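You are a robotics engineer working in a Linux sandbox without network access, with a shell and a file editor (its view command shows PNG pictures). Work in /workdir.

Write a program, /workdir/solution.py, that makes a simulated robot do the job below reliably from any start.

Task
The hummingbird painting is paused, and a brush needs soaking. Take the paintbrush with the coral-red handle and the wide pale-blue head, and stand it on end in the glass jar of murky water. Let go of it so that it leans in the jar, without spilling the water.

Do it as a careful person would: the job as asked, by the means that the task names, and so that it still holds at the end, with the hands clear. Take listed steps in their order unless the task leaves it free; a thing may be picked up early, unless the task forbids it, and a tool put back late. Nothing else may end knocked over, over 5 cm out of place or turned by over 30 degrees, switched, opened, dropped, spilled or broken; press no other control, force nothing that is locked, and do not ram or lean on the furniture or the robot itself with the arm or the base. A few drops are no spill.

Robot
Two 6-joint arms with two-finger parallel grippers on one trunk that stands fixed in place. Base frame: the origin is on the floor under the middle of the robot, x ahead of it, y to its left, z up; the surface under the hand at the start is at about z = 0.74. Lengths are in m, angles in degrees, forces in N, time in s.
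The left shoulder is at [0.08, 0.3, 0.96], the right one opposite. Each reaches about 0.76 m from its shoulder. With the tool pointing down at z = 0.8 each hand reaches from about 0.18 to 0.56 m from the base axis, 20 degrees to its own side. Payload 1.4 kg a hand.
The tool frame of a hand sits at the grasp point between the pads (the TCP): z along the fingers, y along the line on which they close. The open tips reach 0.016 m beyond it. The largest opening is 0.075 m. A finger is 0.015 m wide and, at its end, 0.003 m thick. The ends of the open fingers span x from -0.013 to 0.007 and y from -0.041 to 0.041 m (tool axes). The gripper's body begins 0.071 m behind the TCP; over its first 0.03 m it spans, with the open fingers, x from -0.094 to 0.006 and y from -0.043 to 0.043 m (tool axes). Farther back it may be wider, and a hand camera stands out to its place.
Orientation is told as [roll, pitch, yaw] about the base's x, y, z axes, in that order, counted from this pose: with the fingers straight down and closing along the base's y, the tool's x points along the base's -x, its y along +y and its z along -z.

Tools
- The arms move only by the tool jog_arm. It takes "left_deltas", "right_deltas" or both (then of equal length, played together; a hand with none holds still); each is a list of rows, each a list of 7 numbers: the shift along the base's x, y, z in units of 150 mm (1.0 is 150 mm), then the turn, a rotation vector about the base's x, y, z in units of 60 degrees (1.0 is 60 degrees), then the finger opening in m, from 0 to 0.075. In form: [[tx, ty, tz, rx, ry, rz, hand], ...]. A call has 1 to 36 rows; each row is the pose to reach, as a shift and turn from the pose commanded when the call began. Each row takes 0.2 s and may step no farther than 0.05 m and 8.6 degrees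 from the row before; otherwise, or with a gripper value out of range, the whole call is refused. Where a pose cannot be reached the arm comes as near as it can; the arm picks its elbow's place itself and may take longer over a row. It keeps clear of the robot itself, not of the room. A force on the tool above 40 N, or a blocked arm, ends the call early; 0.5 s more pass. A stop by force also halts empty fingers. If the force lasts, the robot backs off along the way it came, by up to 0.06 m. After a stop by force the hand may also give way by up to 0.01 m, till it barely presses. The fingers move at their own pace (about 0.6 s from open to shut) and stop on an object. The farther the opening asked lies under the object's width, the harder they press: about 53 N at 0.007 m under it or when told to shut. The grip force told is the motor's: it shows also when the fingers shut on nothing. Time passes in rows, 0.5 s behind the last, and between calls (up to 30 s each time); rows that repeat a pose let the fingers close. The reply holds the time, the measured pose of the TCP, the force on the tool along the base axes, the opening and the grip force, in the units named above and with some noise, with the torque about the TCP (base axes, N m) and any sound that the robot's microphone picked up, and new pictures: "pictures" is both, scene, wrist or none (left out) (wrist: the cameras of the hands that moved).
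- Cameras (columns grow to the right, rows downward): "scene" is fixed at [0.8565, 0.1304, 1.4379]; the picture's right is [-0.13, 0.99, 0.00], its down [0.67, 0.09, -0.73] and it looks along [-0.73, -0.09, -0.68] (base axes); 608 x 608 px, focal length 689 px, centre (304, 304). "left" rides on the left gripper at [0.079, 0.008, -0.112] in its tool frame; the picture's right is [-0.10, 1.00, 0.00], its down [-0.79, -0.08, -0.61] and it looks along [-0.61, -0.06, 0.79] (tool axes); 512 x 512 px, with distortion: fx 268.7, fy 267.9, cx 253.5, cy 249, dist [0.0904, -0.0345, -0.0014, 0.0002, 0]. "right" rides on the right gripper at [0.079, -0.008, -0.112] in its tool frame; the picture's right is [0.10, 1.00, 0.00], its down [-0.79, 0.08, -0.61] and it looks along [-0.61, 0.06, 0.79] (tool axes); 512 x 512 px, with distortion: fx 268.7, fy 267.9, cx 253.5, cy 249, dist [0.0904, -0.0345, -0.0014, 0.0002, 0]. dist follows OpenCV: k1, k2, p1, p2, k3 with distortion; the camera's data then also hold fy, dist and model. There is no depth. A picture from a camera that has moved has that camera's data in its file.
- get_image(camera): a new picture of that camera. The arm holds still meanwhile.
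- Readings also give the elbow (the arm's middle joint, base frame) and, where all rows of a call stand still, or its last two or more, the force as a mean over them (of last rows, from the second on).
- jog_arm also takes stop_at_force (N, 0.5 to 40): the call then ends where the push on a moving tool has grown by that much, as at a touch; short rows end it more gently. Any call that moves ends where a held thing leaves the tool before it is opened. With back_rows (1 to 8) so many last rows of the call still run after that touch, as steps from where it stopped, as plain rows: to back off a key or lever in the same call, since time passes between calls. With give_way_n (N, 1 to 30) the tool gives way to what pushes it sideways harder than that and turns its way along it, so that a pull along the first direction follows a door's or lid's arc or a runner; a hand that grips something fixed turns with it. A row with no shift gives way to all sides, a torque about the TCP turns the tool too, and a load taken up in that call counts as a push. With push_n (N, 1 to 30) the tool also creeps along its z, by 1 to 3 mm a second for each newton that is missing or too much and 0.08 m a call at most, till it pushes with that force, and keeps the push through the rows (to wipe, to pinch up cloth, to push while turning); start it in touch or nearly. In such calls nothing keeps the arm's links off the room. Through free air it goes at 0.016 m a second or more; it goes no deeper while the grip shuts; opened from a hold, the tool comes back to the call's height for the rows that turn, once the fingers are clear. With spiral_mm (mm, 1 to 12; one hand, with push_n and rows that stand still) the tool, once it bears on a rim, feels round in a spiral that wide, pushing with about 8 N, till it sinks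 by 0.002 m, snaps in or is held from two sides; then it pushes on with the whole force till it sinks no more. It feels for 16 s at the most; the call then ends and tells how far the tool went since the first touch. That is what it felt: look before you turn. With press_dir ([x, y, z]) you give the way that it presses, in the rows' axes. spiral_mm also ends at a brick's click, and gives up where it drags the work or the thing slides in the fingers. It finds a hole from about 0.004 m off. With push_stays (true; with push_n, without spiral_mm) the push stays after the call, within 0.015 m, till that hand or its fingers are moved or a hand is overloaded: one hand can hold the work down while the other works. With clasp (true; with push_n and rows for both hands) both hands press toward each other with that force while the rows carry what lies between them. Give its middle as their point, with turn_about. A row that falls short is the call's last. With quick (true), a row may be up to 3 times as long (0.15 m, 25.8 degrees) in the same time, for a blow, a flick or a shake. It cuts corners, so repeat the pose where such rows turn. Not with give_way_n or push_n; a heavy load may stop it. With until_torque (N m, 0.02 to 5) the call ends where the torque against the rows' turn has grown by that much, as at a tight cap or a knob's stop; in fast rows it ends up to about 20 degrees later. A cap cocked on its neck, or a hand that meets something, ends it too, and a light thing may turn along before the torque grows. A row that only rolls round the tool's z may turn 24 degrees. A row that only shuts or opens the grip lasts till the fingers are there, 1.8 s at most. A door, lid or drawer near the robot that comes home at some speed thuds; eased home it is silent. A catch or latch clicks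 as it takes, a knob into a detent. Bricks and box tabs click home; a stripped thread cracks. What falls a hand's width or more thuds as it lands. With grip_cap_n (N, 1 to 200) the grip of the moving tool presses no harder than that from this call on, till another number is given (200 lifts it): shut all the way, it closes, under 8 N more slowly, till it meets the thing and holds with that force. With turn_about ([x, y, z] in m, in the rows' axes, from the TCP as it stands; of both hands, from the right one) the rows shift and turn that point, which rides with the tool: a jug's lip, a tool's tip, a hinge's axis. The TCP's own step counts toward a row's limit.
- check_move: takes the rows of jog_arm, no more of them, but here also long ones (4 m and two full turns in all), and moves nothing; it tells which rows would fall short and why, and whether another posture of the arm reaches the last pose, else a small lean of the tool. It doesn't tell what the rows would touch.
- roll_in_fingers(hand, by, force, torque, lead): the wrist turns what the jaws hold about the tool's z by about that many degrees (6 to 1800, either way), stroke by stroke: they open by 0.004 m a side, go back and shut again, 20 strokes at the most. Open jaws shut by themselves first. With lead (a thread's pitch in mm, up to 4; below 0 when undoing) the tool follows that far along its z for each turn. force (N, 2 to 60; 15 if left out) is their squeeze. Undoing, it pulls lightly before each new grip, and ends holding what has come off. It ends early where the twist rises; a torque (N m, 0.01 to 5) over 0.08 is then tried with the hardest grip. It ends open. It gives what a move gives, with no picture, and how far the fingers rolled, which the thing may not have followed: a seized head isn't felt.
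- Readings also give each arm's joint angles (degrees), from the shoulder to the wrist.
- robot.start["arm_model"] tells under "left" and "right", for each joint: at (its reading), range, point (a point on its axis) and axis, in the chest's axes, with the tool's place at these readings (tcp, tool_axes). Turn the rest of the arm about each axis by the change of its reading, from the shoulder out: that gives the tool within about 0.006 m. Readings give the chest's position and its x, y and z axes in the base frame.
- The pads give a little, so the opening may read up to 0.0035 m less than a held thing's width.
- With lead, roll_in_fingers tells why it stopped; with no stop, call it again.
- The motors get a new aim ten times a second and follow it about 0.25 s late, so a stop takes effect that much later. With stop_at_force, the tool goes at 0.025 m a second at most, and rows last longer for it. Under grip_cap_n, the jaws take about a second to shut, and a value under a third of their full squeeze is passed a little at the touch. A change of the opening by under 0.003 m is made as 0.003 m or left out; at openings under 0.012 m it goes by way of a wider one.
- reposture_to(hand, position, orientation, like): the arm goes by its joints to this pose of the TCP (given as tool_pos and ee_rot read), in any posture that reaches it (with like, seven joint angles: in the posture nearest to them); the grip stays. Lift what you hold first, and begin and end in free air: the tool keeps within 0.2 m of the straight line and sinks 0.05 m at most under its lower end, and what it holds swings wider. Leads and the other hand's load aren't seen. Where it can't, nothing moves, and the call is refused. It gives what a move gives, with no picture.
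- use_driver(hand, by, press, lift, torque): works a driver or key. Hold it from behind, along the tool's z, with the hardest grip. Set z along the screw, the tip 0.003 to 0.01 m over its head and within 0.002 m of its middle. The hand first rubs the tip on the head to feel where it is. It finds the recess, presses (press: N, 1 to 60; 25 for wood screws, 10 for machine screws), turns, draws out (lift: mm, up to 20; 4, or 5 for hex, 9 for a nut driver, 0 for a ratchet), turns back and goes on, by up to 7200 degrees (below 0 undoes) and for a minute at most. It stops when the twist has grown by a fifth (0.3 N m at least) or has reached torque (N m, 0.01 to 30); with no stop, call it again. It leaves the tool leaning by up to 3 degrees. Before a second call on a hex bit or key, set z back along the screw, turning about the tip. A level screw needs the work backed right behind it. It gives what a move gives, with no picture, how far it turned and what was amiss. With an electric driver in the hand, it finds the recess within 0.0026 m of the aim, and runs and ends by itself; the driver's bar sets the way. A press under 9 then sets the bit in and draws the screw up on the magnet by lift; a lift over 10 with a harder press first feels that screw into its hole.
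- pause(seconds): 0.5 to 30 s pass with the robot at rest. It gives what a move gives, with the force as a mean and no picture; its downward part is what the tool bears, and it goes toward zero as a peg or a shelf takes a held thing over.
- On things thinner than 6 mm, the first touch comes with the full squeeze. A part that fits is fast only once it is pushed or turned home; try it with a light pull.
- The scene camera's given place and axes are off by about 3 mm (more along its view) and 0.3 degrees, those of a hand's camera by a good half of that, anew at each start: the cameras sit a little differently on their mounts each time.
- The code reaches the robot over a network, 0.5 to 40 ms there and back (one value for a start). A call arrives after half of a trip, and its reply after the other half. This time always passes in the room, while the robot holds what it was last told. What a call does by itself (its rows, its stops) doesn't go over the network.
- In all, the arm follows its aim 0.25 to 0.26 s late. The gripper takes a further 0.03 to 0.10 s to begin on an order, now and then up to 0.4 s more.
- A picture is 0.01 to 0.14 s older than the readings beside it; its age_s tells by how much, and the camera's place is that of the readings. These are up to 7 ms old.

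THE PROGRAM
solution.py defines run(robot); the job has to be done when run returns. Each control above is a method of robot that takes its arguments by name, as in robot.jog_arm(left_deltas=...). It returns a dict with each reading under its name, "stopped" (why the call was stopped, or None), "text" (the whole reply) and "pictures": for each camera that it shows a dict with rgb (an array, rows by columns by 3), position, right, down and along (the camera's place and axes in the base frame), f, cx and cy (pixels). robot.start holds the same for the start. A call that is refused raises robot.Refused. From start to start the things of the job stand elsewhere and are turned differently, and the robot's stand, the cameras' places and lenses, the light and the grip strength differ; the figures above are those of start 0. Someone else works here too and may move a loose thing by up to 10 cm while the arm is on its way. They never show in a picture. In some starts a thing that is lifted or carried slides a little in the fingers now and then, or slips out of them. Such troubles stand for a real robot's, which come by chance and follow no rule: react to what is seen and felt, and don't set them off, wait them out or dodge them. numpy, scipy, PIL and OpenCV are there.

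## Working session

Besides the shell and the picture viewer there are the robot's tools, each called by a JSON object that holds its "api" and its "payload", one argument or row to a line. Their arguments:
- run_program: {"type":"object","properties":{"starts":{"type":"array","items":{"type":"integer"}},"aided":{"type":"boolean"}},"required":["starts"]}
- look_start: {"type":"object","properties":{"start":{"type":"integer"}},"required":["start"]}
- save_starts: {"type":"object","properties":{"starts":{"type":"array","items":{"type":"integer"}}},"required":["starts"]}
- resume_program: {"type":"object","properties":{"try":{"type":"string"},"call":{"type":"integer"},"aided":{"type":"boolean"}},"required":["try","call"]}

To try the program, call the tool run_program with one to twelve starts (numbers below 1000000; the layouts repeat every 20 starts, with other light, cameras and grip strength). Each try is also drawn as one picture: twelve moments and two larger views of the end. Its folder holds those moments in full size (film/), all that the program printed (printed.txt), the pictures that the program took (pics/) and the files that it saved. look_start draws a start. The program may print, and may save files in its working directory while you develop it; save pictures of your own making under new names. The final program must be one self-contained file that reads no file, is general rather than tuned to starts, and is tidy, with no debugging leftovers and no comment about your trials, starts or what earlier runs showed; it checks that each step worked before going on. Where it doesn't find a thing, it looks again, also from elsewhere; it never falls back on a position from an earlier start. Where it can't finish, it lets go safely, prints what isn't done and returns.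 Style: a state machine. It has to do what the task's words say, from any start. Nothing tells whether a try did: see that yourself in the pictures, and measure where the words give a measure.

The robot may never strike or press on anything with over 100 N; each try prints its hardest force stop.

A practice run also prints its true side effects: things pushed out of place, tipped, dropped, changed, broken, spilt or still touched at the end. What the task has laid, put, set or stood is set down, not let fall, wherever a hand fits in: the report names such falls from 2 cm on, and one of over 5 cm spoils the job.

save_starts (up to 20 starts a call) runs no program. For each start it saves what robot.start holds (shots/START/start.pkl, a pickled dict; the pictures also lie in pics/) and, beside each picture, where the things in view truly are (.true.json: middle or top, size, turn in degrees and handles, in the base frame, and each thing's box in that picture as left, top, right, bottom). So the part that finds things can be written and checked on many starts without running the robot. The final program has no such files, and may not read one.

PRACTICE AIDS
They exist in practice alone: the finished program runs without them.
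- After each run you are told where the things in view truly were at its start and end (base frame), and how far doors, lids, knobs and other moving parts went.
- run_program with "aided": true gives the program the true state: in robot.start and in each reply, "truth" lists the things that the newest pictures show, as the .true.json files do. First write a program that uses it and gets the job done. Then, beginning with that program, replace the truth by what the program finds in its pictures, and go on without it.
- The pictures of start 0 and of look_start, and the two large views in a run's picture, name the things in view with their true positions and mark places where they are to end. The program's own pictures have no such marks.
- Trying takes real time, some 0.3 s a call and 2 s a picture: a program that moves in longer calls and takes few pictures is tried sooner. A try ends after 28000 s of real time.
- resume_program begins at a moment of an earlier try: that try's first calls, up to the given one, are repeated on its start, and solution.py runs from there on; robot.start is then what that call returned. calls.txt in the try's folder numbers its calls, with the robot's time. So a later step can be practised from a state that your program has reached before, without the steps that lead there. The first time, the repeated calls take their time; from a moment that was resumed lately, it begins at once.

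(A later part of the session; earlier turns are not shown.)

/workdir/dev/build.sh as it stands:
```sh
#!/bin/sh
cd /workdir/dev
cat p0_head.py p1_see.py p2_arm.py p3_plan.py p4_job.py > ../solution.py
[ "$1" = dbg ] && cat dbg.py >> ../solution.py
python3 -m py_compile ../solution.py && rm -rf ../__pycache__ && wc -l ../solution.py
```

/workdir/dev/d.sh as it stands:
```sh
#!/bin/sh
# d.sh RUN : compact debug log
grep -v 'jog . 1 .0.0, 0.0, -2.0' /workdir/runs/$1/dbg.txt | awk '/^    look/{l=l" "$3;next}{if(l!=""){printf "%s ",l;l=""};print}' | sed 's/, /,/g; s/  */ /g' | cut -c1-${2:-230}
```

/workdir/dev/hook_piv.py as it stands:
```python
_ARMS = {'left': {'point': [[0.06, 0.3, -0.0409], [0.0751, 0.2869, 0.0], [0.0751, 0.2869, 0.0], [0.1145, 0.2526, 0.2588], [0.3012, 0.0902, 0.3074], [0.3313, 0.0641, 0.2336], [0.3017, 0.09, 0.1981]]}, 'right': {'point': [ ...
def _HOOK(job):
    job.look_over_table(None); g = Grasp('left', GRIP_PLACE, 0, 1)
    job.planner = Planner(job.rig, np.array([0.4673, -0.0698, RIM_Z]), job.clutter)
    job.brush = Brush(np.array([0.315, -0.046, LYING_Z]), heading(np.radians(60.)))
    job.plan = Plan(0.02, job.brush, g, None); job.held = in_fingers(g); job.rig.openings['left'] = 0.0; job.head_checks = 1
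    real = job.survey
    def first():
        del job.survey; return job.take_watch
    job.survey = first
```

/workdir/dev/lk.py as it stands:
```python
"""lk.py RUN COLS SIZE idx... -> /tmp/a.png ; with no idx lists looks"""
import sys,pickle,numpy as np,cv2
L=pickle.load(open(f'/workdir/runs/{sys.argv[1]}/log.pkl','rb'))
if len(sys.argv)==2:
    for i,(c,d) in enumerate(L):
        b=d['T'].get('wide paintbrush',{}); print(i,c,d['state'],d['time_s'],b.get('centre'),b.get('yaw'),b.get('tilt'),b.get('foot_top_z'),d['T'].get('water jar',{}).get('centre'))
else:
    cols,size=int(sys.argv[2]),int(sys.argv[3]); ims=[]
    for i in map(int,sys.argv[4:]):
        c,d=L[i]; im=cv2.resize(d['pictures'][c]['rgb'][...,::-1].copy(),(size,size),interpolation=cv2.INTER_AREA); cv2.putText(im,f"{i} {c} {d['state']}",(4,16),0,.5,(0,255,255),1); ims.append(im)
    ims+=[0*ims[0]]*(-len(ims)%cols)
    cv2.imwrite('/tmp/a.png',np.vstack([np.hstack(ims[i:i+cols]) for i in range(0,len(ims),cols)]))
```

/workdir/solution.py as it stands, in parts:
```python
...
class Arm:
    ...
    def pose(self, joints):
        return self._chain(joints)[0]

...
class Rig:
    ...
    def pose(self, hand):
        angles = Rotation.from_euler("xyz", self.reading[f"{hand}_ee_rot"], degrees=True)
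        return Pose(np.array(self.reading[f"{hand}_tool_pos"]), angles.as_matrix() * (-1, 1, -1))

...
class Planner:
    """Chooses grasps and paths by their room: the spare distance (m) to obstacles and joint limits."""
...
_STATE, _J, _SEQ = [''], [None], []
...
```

```bash
cd /workdir; sh dev/d.sh 011_start31 200 | sed -n '1,26p'; python3 dev/lk.py 011_start31 | awk '{k=$5$6$7$8$9$12$13; if(k!=l)print; l=k}' | head -4
```

```text
 #0 #1 #2 == take_watch ('left',0.116,0,1) None 
 jog r 22 [51.9,170.8,9.7] t 87.8 [351.5,-249.2,1040.0] [-3.3,-39.3,40.5] F [0.9,-1.6,0.1] w 0.075 
 jog r 6 [-4.3,48.9,7.1] t 89.6 [347.5,-201.2,1045.4] [0.2,-44.5,37.7] F [3.8,-1.0,2.5] w 0.075 
== insert ('left',0.116,0,1) None 
 #3 #4 #5 fit B ['s:1.59/18hft','l:1.28/11hf','r:1.35/17ft'] J ['s:0.94/48','r:0.93/48'] tip-jar [73.9,-60.0,53.5] lean 32 st 0 place 126 tilt 45 ERR tip [70.8,-65.5,-0.2] mid [-6.6,5.0,-1.2] ax 63 ja
!! TROUBLE a pose was out of the left arm's reach
== recover ('left',0.116,0,1) None 
== lay_down ('left',0.116,0,1) [0.36,-0.03,0.74] 
 jog r 22 [-27.6,-185.1,-16.0] t 95.1 [318.4,-384.6,1030.0] [-2.6,-30.1,42.5] F [-0.6,3.1,-0.5] w 0.075 
 jog r 6 [-19.9,-33.7,0.6] t 96.8 [298.5,-418.8,1030.7] [-0.7,-29.7,42.0] F [-1.4,2.9,-3.1] w 0.075 
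 jog l 22 [-70.7,-4.3,25.8] t 102.2 [411.2,-83.7,1029.6] [-32.0,-17.7,19.4] F [-6.7,7.2,-4.0] w 0.0042 
 jog l 14 [-60.2,37.4,-120.6] t 105.5 [350.6,-48.7,907.6] [-1.1,0.2,59.3] F [-1.4,2.4,0.4] w 0.0042 
 jog l 15 [19.1,35.6,-132.1] t 109.0 [370.0,-17.8,779.3] [0.0,1.0,60.1] F [-0.5,-0.1,2.6] w 0.0042 
 jog l 1 [0.0,0.0,3.0] t 113.3 [369.6,-18.0,770.8] [0.0,1.0,60.1] F [-1.5,2.1,1.6] w 0.0042 
 jog l 1 [0.0,0.0,0.0] t 114.2 [369.6,-16.4,769.2] [0.2,0.5,60.0] F [-2.5,2.4,0.9] w 0.0322 
== back_off ('left',0.116,0,1) [0.36,-0.03,0.74] 
 jog l 8 [0.0,0.0,110.8] t 116.3 [366.0,-12.4,864.9] [1.9,0.1,60.0] F [4.4,-2.6,-1.9] w 0.0322 
== survey ('left',0.116,0,1) [0.36,-0.03,0.74] 
 #6 #7 #8 lying s:1.66/18hft [372.1,-18.0,743.4] in tool None ERR [2.3,-2.3,-0.6]
 lying r:1.23/15h [394.5,9.4,743.5] in tool [-163.4,260.7,412.0] ERR [24.7,25.0,-0.5]
 plan room -5 ('right',0.116,0,1) None jar [470.3,-72.1,834.0] true [ 0.468 -0.071 0.834]
 jog l 22 [-6.0,142.4,185.1] t 124.7 [362.9,125.5,1058.1] [-1.6,-23.9,-9.7] F [0.8,-2.0,0.8] w 0.0745 
 jog r 22 [62.0,159.0,9.2] t 129.6 [359.2,-261.0,1038.9] [1.3,-18.1,22.9] F [-3.2,-0.9,-3.5] w 0.075 
 jog r 13 [-1.2,130.5,9.3] t 132.7 [357.6,-129.8,1050.1] [0.3,-24.1,10.6] F [1.1,-0.6,0.5] w 0.075 
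 #9 #10 #11 lying s:1.64/18hft [372.2,-17.8,743.4] in tool None ERR [2.5,-2.1,-0.6]
 lying l:1.63/18hft [375.4,-22.9,742.1] in tool [98.1,-136.6,295.7] ERR [5.7,-7.3,-1.9]
0 scene  82.8 [0.506, -0.098, 0.968] -43.0 121 [0.888, 1.048] [0.468, -0.071, 0.787]
1 left  82.8 [0.506, -0.098, 0.968] -43.0 121 [0.887, 1.048] [0.468, -0.071, 0.787]
3 scene insert 89.6 [0.506, -0.098, 0.967] -43.0 121 [0.887, 1.047] [0.468, -0.071, 0.787]
6 scene survey 116.3 [0.358, -0.036, 0.744] -120.0 0 [0.739, 0.748] [0.468, -0.071, 0.787]
```

```bash
cd /workdir/dev && cat > hook_jar.py <<'E'
def _HOOK(job):
    """Pretend that the jar stood elsewhere until the brush was picked up / was over it."""
    real_pick, real_watch, done = job.pick_up, job.take_watch, []
    kind = int(abs(job.rig.pose('left').position[0]) * 1e4) % 2
    def wrong():
        done.append(1); job.planner = Planner(job.rig, job.planner.jar + np.array([-0.03, 0.07, 0]), job.clutter)
    real_moved = job.jar_has_moved
    def moved(views):
        r = real_moved(views) if done or kind == 0 else False
        if not done:
            wrong(); _SEQ.append('FAKE%d' % kind)
            return real_moved(views) if kind == 0 else False
        return r
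    job.jar_has_moved = moved
E
sh build.sh dbg; cat hook_jar.py >> ../solution.py
```

```text
1264 ../solution.py
```

{"api": "run_program", "payload": {
  "starts": [24,27,21,32],
  "aided": true
}}

```text
start 24: the program ran to its end; ended at 153 s after 114 calls; force stops 0; side effects: none; picture: runs/012_start24/film.png
truly, at the start (base frame, m): wide paintbrush middle [0.436, -0.169, 0.744], turned -165.0 degrees; water jar middle [0.48, 0.016, 0.787], turned 110.0 degrees; bottle cap middle [0.515, -0.263, 0.857], turned -95.0 degrees; bottle cap middle [0.508, -0.33, 0.857], turned -100.0 degrees; bottle of green paint middle [0.515, -0.263, 0.801], turned -95.0 degrees; bottle cap middle [0.505, -0.395, 0.857], turned -80.0 degrees; bottle of orange paint middle [0.508, -0.33, 0.801], turned -100.0 degrees; bottle cap middle [0.562, -0.385, 0.857], turned -70.0 degrees; bottle of yellow paint middle [0.505, -0.395, 0.801], turned -80.0 degrees; pot lid middle [0.525, 0.23, 0.787], turned -90.0 degrees; pot of red paint middle [0.525, 0.23, 0.765], turned -90.0 degrees; bottle of blue paint middle [0.562, -0.385, 0.801], turned -70.0 degrees; pot lid middle [0.522, 0.325, 0.787], turned -90.0 degrees
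truly, at the end (base frame, m): wide paintbrush middle [0.495, 0.025, 0.82], turned -145.0 degrees; water jar middle [0.48, 0.016, 0.787], turned 110.0 degrees; bottle cap middle [0.505, -0.395, 0.857], turned -80.0 degrees; bottle cap middle [0.508, -0.33, 0.857], turned -100.0 degrees; bottle of yellow paint middle [0.505, -0.395, 0.801], turned -80.0 degrees; bottle cap middle [0.562, -0.385, 0.857], turned -70.0 degrees; bottle cap middle [0.515, -0.263, 0.857], turned -95.0 degrees; bottle of orange paint middle [0.508, -0.33, 0.801], turned -100.0 degrees; pot lid middle [0.522, 0.325, 0.787], turned -90.0 degrees; bottle of blue paint middle [0.562, -0.385, 0.801], turned -70.0 degrees; bottle of green paint middle [0.515, -0.263, 0.801], turned -95.0 degrees; pot of white paint middle [0.522, 0.325, 0.765], turned -90.0 degrees; pot lid middle [0.525, 0.23, 0.787], turned -90.0 degrees; turntable plate middle [0.57, -0.58, 0.787], turned to -0.0 degrees (shut 0.0, open 360.0); pot of red paint middle [0.525, 0.23, 0.765], turned -90.0 degrees; painting turntable middle [0.57, -0.58, 0.76], turned 0.0 degrees
truly, parts that move: turntable plate turns from 0 (shut) to 360 (open) degrees: -0 at the start, -0 to -0 on the way, -0 at the end
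Done: the brush leans head down in the jar.
survey approach straddle !the brush did not stay where it was seen recover back_off survey approach straddle pick_up carry FAKE0 take_watch insert follow_jar carry take_watch insert take_watch insert release survey finish t 153.2

start 27: the program ran to its end; ended at 92 s after 77 calls; force stops 0; side effects: none; picture: runs/012_start27/film.png
truly, at the start (base frame, m): wide paintbrush middle [0.421, -0.143, 0.744], turned -113.0 degrees; water jar middle [0.536, 0.021, 0.787], turned 132.0 degrees; bottle cap middle [0.565, -0.213, 0.857], turned -95.0 degrees; bottle cap middle [0.558, -0.28, 0.857], turned -100.0 degrees; bottle of green paint middle [0.565, -0.213, 0.801], turned -95.0 degrees; bottle cap middle [0.555, -0.345, 0.857], turned -80.0 degrees; bottle of orange paint middle [0.558, -0.28, 0.801], turned -100.0 degrees; bottle of yellow paint middle [0.555, -0.345, 0.801], turned -80.0 degrees; bottle cap middle [0.612, -0.335, 0.857], turned -70.0 degrees; bottle of blue paint middle [0.612, -0.335, 0.801], turned -70.0 degrees; pot lid middle [0.575, 0.28, 0.787], turned -90.0 degrees
truly, at the end (base frame, m): wide paintbrush middle [0.552, 0.028, 0.821], turned -151.0 degrees; water jar middle [0.536, 0.021, 0.787], turned 132.0 degrees; bottle cap middle [0.555, -0.345, 0.857], turned -80.0 degrees; bottle cap middle [0.558, -0.28, 0.857], turned -100.0 degrees; bottle of yellow paint middle [0.555, -0.345, 0.801], turned -80.0 degrees; pot lid middle [0.572, 0.375, 0.787], turned -90.0 degrees; bottle cap middle [0.612, -0.335, 0.857], turned -70.0 degrees; bottle cap middle [0.565, -0.213, 0.857], turned -95.0 degrees; bottle of orange paint middle [0.558, -0.28, 0.801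], turned -100.0 degrees; pot of white paint middle [0.572, 0.375, 0.765], turned -90.0 degrees; pot lid middle [0.575, 0.28, 0.787], turned -90.0 degrees; bottle of blue paint middle [0.612, -0.335, 0.801], turned -70.0 degrees; pot of red paint middle [0.575, 0.28, 0.765], turned -90.0 degrees; bottle of green paint middle [0.565, -0.213, 0.801], turned -95.0 degrees; turntable plate middle [0.62, -0.53, 0.787], turned to -0.0 degrees (shut 0.0, open 360.0); painting turntable middle [0.62, -0.53, 0.76], turned 0.0 degrees
truly, parts that move: turntable plate turns from 0 (shut) to 360 (open) degrees: -0 at the start, -0 to -0 on the way, -0 at the end
Done: the brush leans head down in the jar.
survey approach straddle pick_up carry FAKE1 take_watch insert follow_jar carry take_watch insert release survey finish t 91.8

start 21: the program ran to its end; ended at 175 s after 147 calls; force stops 0; side effects: none; picture: runs/012_start21/film.png
truly, at the start (base frame, m): wide paintbrush middle [0.507, -0.043, 0.744], turned 68.0 degrees; water jar middle [0.516, 0.122, 0.787], turned 37.0 degrees; bottle cap middle [0.565, -0.263, 0.857], turned -95.0 degrees; bottle cap middle [0.558, -0.33, 0.857], turned -100.0 degrees; bottle of green paint middle [0.565, -0.263, 0.801], turned -95.0 degrees; pot lid middle [0.575, 0.23, 0.787], turned -90.0 degrees; pot of red paint middle [0.575, 0.23, 0.765], turned -90.0 degrees; bottle of orange paint middle [0.558, -0.33, 0.801], turned -100.0 degrees; bottle cap middle [0.555, -0.395, 0.857], turned -80.0 degrees
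truly, at the end (base frame, m): wide paintbrush middle [0.533, 0.118, 0.82], turned 161.0 degrees; water jar middle [0.516, 0.122, 0.787], turned 37.0 degrees; bottle cap middle [0.555, -0.395, 0.857], turned -80.0 degrees; bottle cap middle [0.558, -0.33, 0.857], turned -100.0 degrees; bottle of yellow paint middle [0.555, -0.395, 0.801], turned -80.0 degrees; bottle cap middle [0.565, -0.263, 0.857], turned -95.0 degrees; bottle cap middle [0.612, -0.385, 0.857], turned -70.0 degrees; bottle of orange paint middle [0.558, -0.33, 0.801], turned -100.0 degrees; pot lid middle [0.572, 0.325, 0.787], turned -90.0 degrees; bottle of green paint middle [0.565, -0.263, 0.801], turned -95.0 degrees; bottle of blue paint middle [0.612, -0.385, 0.801], turned -70.0 degrees; pot of white paint middle [0.572, 0.325, 0.765], turned -90.0 degrees; pot lid middle [0.575, 0.23, 0.787], turned -90.0 degrees; turntable plate middle [0.62, -0.58, 0.787], turned to -0.0 degrees (shut 0.0, open 360.0); pot of red paint middle [0.575, 0.23, 0.765], turned -90.0 degrees
truly, parts that move: turntable plate turns from 0 (shut) to 360 (open) degrees: -0 at the start, -0 to -0 on the way, -0 at the end
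Done: the brush leans head down in the jar.
survey approach straddle !the brush did not stay where it was seen recover back_off survey approach straddle pick_up lay_down back_off survey approach straddle pick_up carry FAKE1 take_watch insert follow_jar carry take_watch insert release survey finish t 174.8

start 32: the program ran to its end; ended at 209 s after 183 calls; force stops 0; side effects: none; picture: runs/012_start32/film.png
truly, at the start (base frame, m): wide paintbrush middle [0.311, -0.217, 0.744], turned -27.0 degrees; water jar middle [0.418, 0.045, 0.787], turned 43.0 degrees; bottle cap middle [0.458, -0.33, 0.857], turned -100.0 degrees; bottle cap middle [0.465, -0.263, 0.857], turned -95.0 degrees; bottle cap middle [0.512, -0.385, 0.857], turned -70.0 degrees; bottle of orange paint middle [0.458, -0.33, 0.801], turned -100.0 degrees; bottle of green paint middle [0.465, -0.263, 0.801], turned -95.0 degrees; bottle of yellow paint middle [0.455, -0.395, 0.801], turned -80.0 degrees; pot lid middle [0.472, 0.325, 0.787], turned -90.0 degrees; pot lid middle [0.475, 0.23, 0.787], turned -90.0 degrees; bottle of blue paint middle [0.512, -0.385, 0.801], turned -70.0 degrees; pot of white paint middle [0.472, 0.325, 0.765], turned -90.0 degrees; pot of red paint middle [0.475, 0.23, 0.765], turned -90.0 degrees; pot lid middle [0.565, 0.22, 0.787], turned -90.0 degrees; pot of purple paint middle [0.565, 0.22, 0.765], turned -90.0 degrees; sponge middle [0.59, 0.38, 0.756]
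truly, at the end (base frame, m): wide paintbrush middle [0.43, 0.057, 0.82], turned -138.0 degrees; water jar middle [0.418, 0.045, 0.787], turned 43.0 degrees; bottle cap middle [0.455, -0.395, 0.857], turned -80.0 degrees; bottle cap middle [0.458, -0.33, 0.857], turned -100.0 degrees; bottle cap middle [0.512, -0.385, 0.857], turned -70.0 degrees; bottle of yellow paint middle [0.455, -0.395, 0.801], turned -80.0 degrees; bottle cap middle [0.465, -0.263, 0.857], turned -95.0 degrees; bottle of orange paint middle [0.458, -0.33, 0.801], turned -100.0 degrees; pot lid middle [0.472, 0.325, 0.787], turned -90.0 degrees; bottle of blue paint middle [0.512, -0.385, 0.801], turned -70.0 degrees; pot of white paint middle [0.472, 0.325, 0.765], turned -90.0 degrees; bottle of green paint middle [0.465, -0.263, 0.801], turned -95.0 degrees; pot lid middle [0.475, 0.23, 0.787], turned -90.0 degrees; turntable plate middle [0.52, -0.58, 0.787], turned to -0.0 degrees (shut 0.0, open 360.0); pot of red paint middle [0.475, 0.23, 0.765], turned -90.0 degrees; painting turntable middle [0.52, -0.58, 0.76], turned 0.0 degrees
truly, parts that move: turntable plate turns from 0 (shut) to 360 (open) degrees: -0 at the start, -0 to -0 on the way, -0 at the end
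Done: the brush leans head down in the jar.
survey approach straddle !the brush did not stay where it was seen recover back_off survey approach straddle pick_up lay_down back_off survey approach straddle pick_up carry FAKE0 follow_jar carry take_watch insert !a pose was out of the right arm's reach recover lay_down back_off survey approach straddle pick_up carry take_watch insert release survey finish t 209.1
```

```bash
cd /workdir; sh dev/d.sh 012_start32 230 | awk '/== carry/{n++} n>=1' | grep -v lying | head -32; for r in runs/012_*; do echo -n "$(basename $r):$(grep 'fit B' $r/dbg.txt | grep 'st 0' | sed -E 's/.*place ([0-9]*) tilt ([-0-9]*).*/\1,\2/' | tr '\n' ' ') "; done
```

```text
== carry ('right',0.116,0,1) None 
 #23 == follow_jar ('right',0.116,0,1) None 
 jog r 5 [0.0,0.0,74.6] t 84.0 [352.5,-131.9,880.4] [1.5,0.1,120.8] F [-0.9,-0.9,-3.3] w 0.0059 
== carry ('right',0.116,0,1) None 
 #24 jog r 22 [70.1,131.8,98.2] t 89.1 [424.7,-0.1,978.4] [-30.5,-42.9,81.9] F [0.3,-0.8,-0.2] w 0.0038 
 jog r 13 [1.8,58.0,14.7] t 92.2 [426.5,58.1,1002.4] [-2.3,-78.1,45.7] F [1.2,0.9,2.6] w 0.0038 
== take_watch ('right',0.116,0,1) None 
 jog l 22 [16.8,-155.9,6.1] t 97.2 [316.7,265.1,1036.9] [5.2,-33.0,-41.2] F [2.5,1.6,3.4] w 0.075 
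 jog l 13 [-27.3,-91.7,9.3] t 100.3 [289.3,173.2,1046.7] [0.2,-44.0,-36.3] F [2.3,1.2,1.7] w 0.075 
== insert ('right',0.116,0,1) None 
 #25 #26 #27 fit B ['s:1.19/12hf','l:0.95/12hf','r:1.15/12f'] J ['s:0.94/48','l:0.85/48'] tip-jar [91.8,97.8,101.9] lean 60 st 0 place 139 tilt 70 ERR tip [118.4,108.4,-0.9] mid [-8.9,-8.9,-0.7] ax 120 jar [-3.6,2.9]
!! TROUBLE a pose was out of the right arm's reach
== recover ('right',0.116,0,1) None 
== lay_down ('right',0.116,0,1) [0.36,-0.15,0.74] 
 jog l 22 [29.3,160.2,-14.0] t 105.7 [319.5,332.0,1029.1] [4.3,-28.9,-42.1] F [-1.3,-1.3,-2.4] w 0.075 
 jog l 13 [-18.6,86.6,-2.7] t 108.9 [299.7,419.6,1028.3] [0.7,-29.8,-41.7] F [-1.9,-2.3,-2.4] w 0.075 
 jog r 22 [16.9,-157.9,-24.4] t 113.8 [439.8,-96.5,974.6] [-26.9,-23.4,83.4] F [-0.3,1.0,0.8] w 0.0038 
 jog r 19 [-64.0,-119.5,-30.7] t 118.2 [375.9,-216.5,945.5] [-0.4,0.0,104.6] F [2.6,2.6,1.8] w 0.0038 
 jog r 22 [-19.3,79.1,-128.3] t 123.1 [364.7,-132.3,825.4] [-1.6,-0.9,105.4] F [0.1,2.1,4.6] w 0.0039 
 jog r 6 [-1.7,6.2,-41.7] t 124.8 [364.1,-129.4,780.1] [-1.5,-0.1,105.7] F [1.1,0.7,2.5] w 0.0039 
 jog r 1 [0.0,0.0,3.0] t 136.6 [362.8,-131.0,754.2] [-0.7,0.2,105.4] F [1.0,0.7,5.3] w 0.0038 
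 jog r 1 [0.0,0.0,0.0] t 137.5 [373.1,-128.1,755.7] [-3.4,0.6,105.7] F [1.6,1.2,4.2] w 0.0317 
== back_off ('right',0.116,0,1) [0.36,-0.15,0.74] 
 jog r 9 [0.0,0.0,124.3] t 139.8 [356.8,-136.3,863.0] [0.8,0.8,105.5] F [-0.4,0.9,-1.7] w 0.0319 
== survey ('right',0.116,0,1) [0.36,-0.15,0.74] 
 plan room 20 ('right',0.116,0,1) None jar [414.0,47.9,834.0] true [0.418 0.045 0.834]
== approach ('right',0.116,0,1) None 
 jog r 5 [5.7,-13.0,-7.4] t 143.8 [363.6,-147.0,860.0] [0.2,-0.1,103.2] F [2.9,2.2,0.6] w 0.0319 
 jog r 1 [4.8,-1.8,-5.7] t 144.6 [368.2,-148.0,857.3] [-0.3,-0.5,105.4] F [-0.2,0.0,0.1] w 0.0319 
 jog r 2 [0.4,-0.7,-53.0] t 145.6 [372.0,-146.9,809.1] [-1.1,-0.5,105.4] F [2.1,0.4,0.4] w 0.0319 
 jog r 2 [-1.9,-1.7,-34.9] t 146.6 [368.3,-149.0,772.2] [0.2,-0.1,105.5] F [0.4,0.4,4.0] w 0.0319 
== straddle ('right',0.116,0,1) None 
012_start21:114,2 114,2  012_start24:118,-1 118,-1  012_start27:117,14 117,14  012_start32:139,70 116,3 115,3  
```

```bash
cd /workdir && ls dev && cat dev/build.sh && wc dev/p*.py && cat dev/p0_head.py
```

```text
build.sh
camerr.py
d.sh
dbg.py
hook_jar.py
hook_piv.py
kin.py
lk.py
meas.py
mont.py
p0_head.py
p1_see.py
p2_arm.py
p3_plan.py
p4_job.py
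sub.py
t10.py
t11.py
t12.py
t_bg.py
t_bias.py
t_chan.py
t_cl.py
t_cl2.py
t_cl3.py
t_find.py
t_fit.py
t_head.py
t_head2.py
t_head3.py
t_ins.py
t_ins2.py
t_log.py
t_mc.py
t_piv.py
t_plan.py
t_st.py
t_tr.py
t_x.py
x1.py
x2.py
x_base.py
#!/bin/sh
cd /workdir/dev
cat p0_head.py p1_see.py p2_arm.py p3_plan.py p4_job.py > ../solution.py
[ "$1" = dbg ] && cat dbg.py >> ../solution.py
python3 -m py_compile ../solution.py && rm -rf ../__pycache__ && wc -l ../solution.py
  118   576  4274 dev/p0_head.py
  371  2233 18457 dev/p1_see.py
  169   961  8307 dev/p2_arm.py
  226  1351 11909 dev/p3_plan.py
  309  1462 14202 dev/p4_job.py
 1193  6583 57149 total
"""Stand the coral-handled paintbrush, head down, in the jar of water.

The brush is pinched by its handle, turned upright, steered into the jar under
the eyes of all three cameras and let go leaning. If no arm reaches both the
brush as it lies and the jar, the brush is first laid down where one does.
"""
from collections import Counter, namedtuple
from contextlib import suppress
from functools import cached_property
from itertools import product

import cv2
import numpy as np
from scipy import ndimage
from scipy.optimize import least_squares
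from scipy.spatial.transform import Rotation

X, Y, UP = np.eye(3)
HANDS = ("left", "right")
CAMERAS = ("scene",) + HANDS

# The table and the things of the job (m). Places on the brush count from its tip.
TABLE_Z = 0.74
WORK_CENTRE, WORK_REACH = np.array([0.44, 0.0, 0.0]), (0.26, 0.5)
HEAD_END, FERRULE_END, BALANCE_PLACE, BRUSH_LENGTH = 0.0185, 0.052, 0.085, 0.185
LYING_Z = TABLE_Z + 0.0035
JAR_RADIUS, RIM_RADIUS, RIM_WIDTH = 0.038, 0.033, 0.004
RIM_Z, JAR_FLOOR_Z = TABLE_Z + 0.094, TABLE_Z + 0.006

# The robot (m, rad).
SHELF = np.array([[-0.2, -0.43, 0.80], [0.175, 0.43, 0.87]])
PINCH = np.array([-0.004, 0.0, 0.012])  # the held handle's middle, in the tool frame
HAND_ERROR = np.array([0.012] * 3 + [0.05] * 3)  # usual shift and turn of a hand from its reading
HAND_DRIFT = np.array([0.004] * 3 + [0.02] * 3)  # how much that changes in a short move

# How the job is done.
# Where the left hand looks over the table from (the right one mirrors it): position, azimuth, tilt.
PARKED = ((0.30, 0.42, 1.03), -42, 30)
LOOKOUTS = (((0.36, 0.13, 1.05), -10, 24), PARKED, ((0.36, 0.27, 1.0), -25, 28))
WATCH_ANGLES = (80, 55, 95)  # degrees round the jar from the holding arm to the watching camera
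GRIP_PLACE = 0.116  # far enough up the handle for the fingers to stay above the rim
OPENING, WIDE_OPEN = 0.032, 0.075
PIVOTS = (0, 25, 50, 75)  # degrees by which the heavier end may swing down in the pinch
LOOK_HEIGHT = 0.10
# The brush's way into the jar: the tip's offset from the middle, its height, and the lean in degrees.
WAY_IN = ((0.002, RIM_Z + 0.045, 12), (0.002, RIM_Z + 0.015, 12), (-0.001, RIM_Z - 0.02, 17),
          (-0.007, RIM_Z - 0.048, 22), (-0.017, JAR_FLOOR_Z + 0.004, 22))


# ------------------------------------------------------------------ geometry

def unit(vector):
    return vector / np.maximum(np.linalg.norm(vector, axis=-1, keepdims=True), 1e-12)


def level(vector):
    return vector * (1.0, 1.0, 0.0)


def heading(azimuth):
    return np.stack([np.cos(azimuth), np.sin(azimuth), np.zeros_like(azimuth)], axis=-1)


def turn(rotation_vector):
    return Rotation.from_rotvec(rotation_vector).as_matrix()


def turn_between(axes, other_axes):
    return Rotation.from_matrix(other_axes @ axes.T).as_rotvec()


def swing_onto(a, b):
    """The smallest rotation that takes unit vector a to b."""
    return turn(unit(np.cross(a, b)) * np.radians(angle_between(a, b)))


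def angle_between(a, b):
    return np.degrees(np.arccos(np.clip(unit(a) @ unit(b), -1, 1)))


class Pose(namedtuple("Pose", "position axes")):
    """A tool frame; the columns of axes are its x, y and z."""

    def to_base(self, points):
        return self.position + points @ self.axes.T

    def to_tool(self, points):
        return (points - self.position) @ self.axes

    def shifted(self, shift):
        return Pose(self.position + shift, self.axes)

    def corrected(self, error):
        return Pose(self.position + error[:3], turn(error[3:]) @ self.axes)


class Brush(namedtuple("Brush", "tip axis")):
    """The brush's tip and the unit vector from there up its handle."""

    def at(self, place):
        return self.tip + np.multiply.outer(place, self.axis)

    def place_of(self, point):
        return (point - self.tip) @ self.axis

    def seen_from(self, pose):
        return Brush(pose.to_tool(self.tip), self.axis @ pose.axes)

    def carried_by(self, pose):
        return Brush(pose.to_base(self.tip), pose.axes @ self.axis)


def shift_between(brush, other_brush):
    """How far two lying brushes are apart along the handle, at most."""
    places = np.array([FERRULE_END, GRIP_PLACE])
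    return np.linalg.norm(level(brush.at(places) - other_brush.at(places)), axis=-1).max()
```

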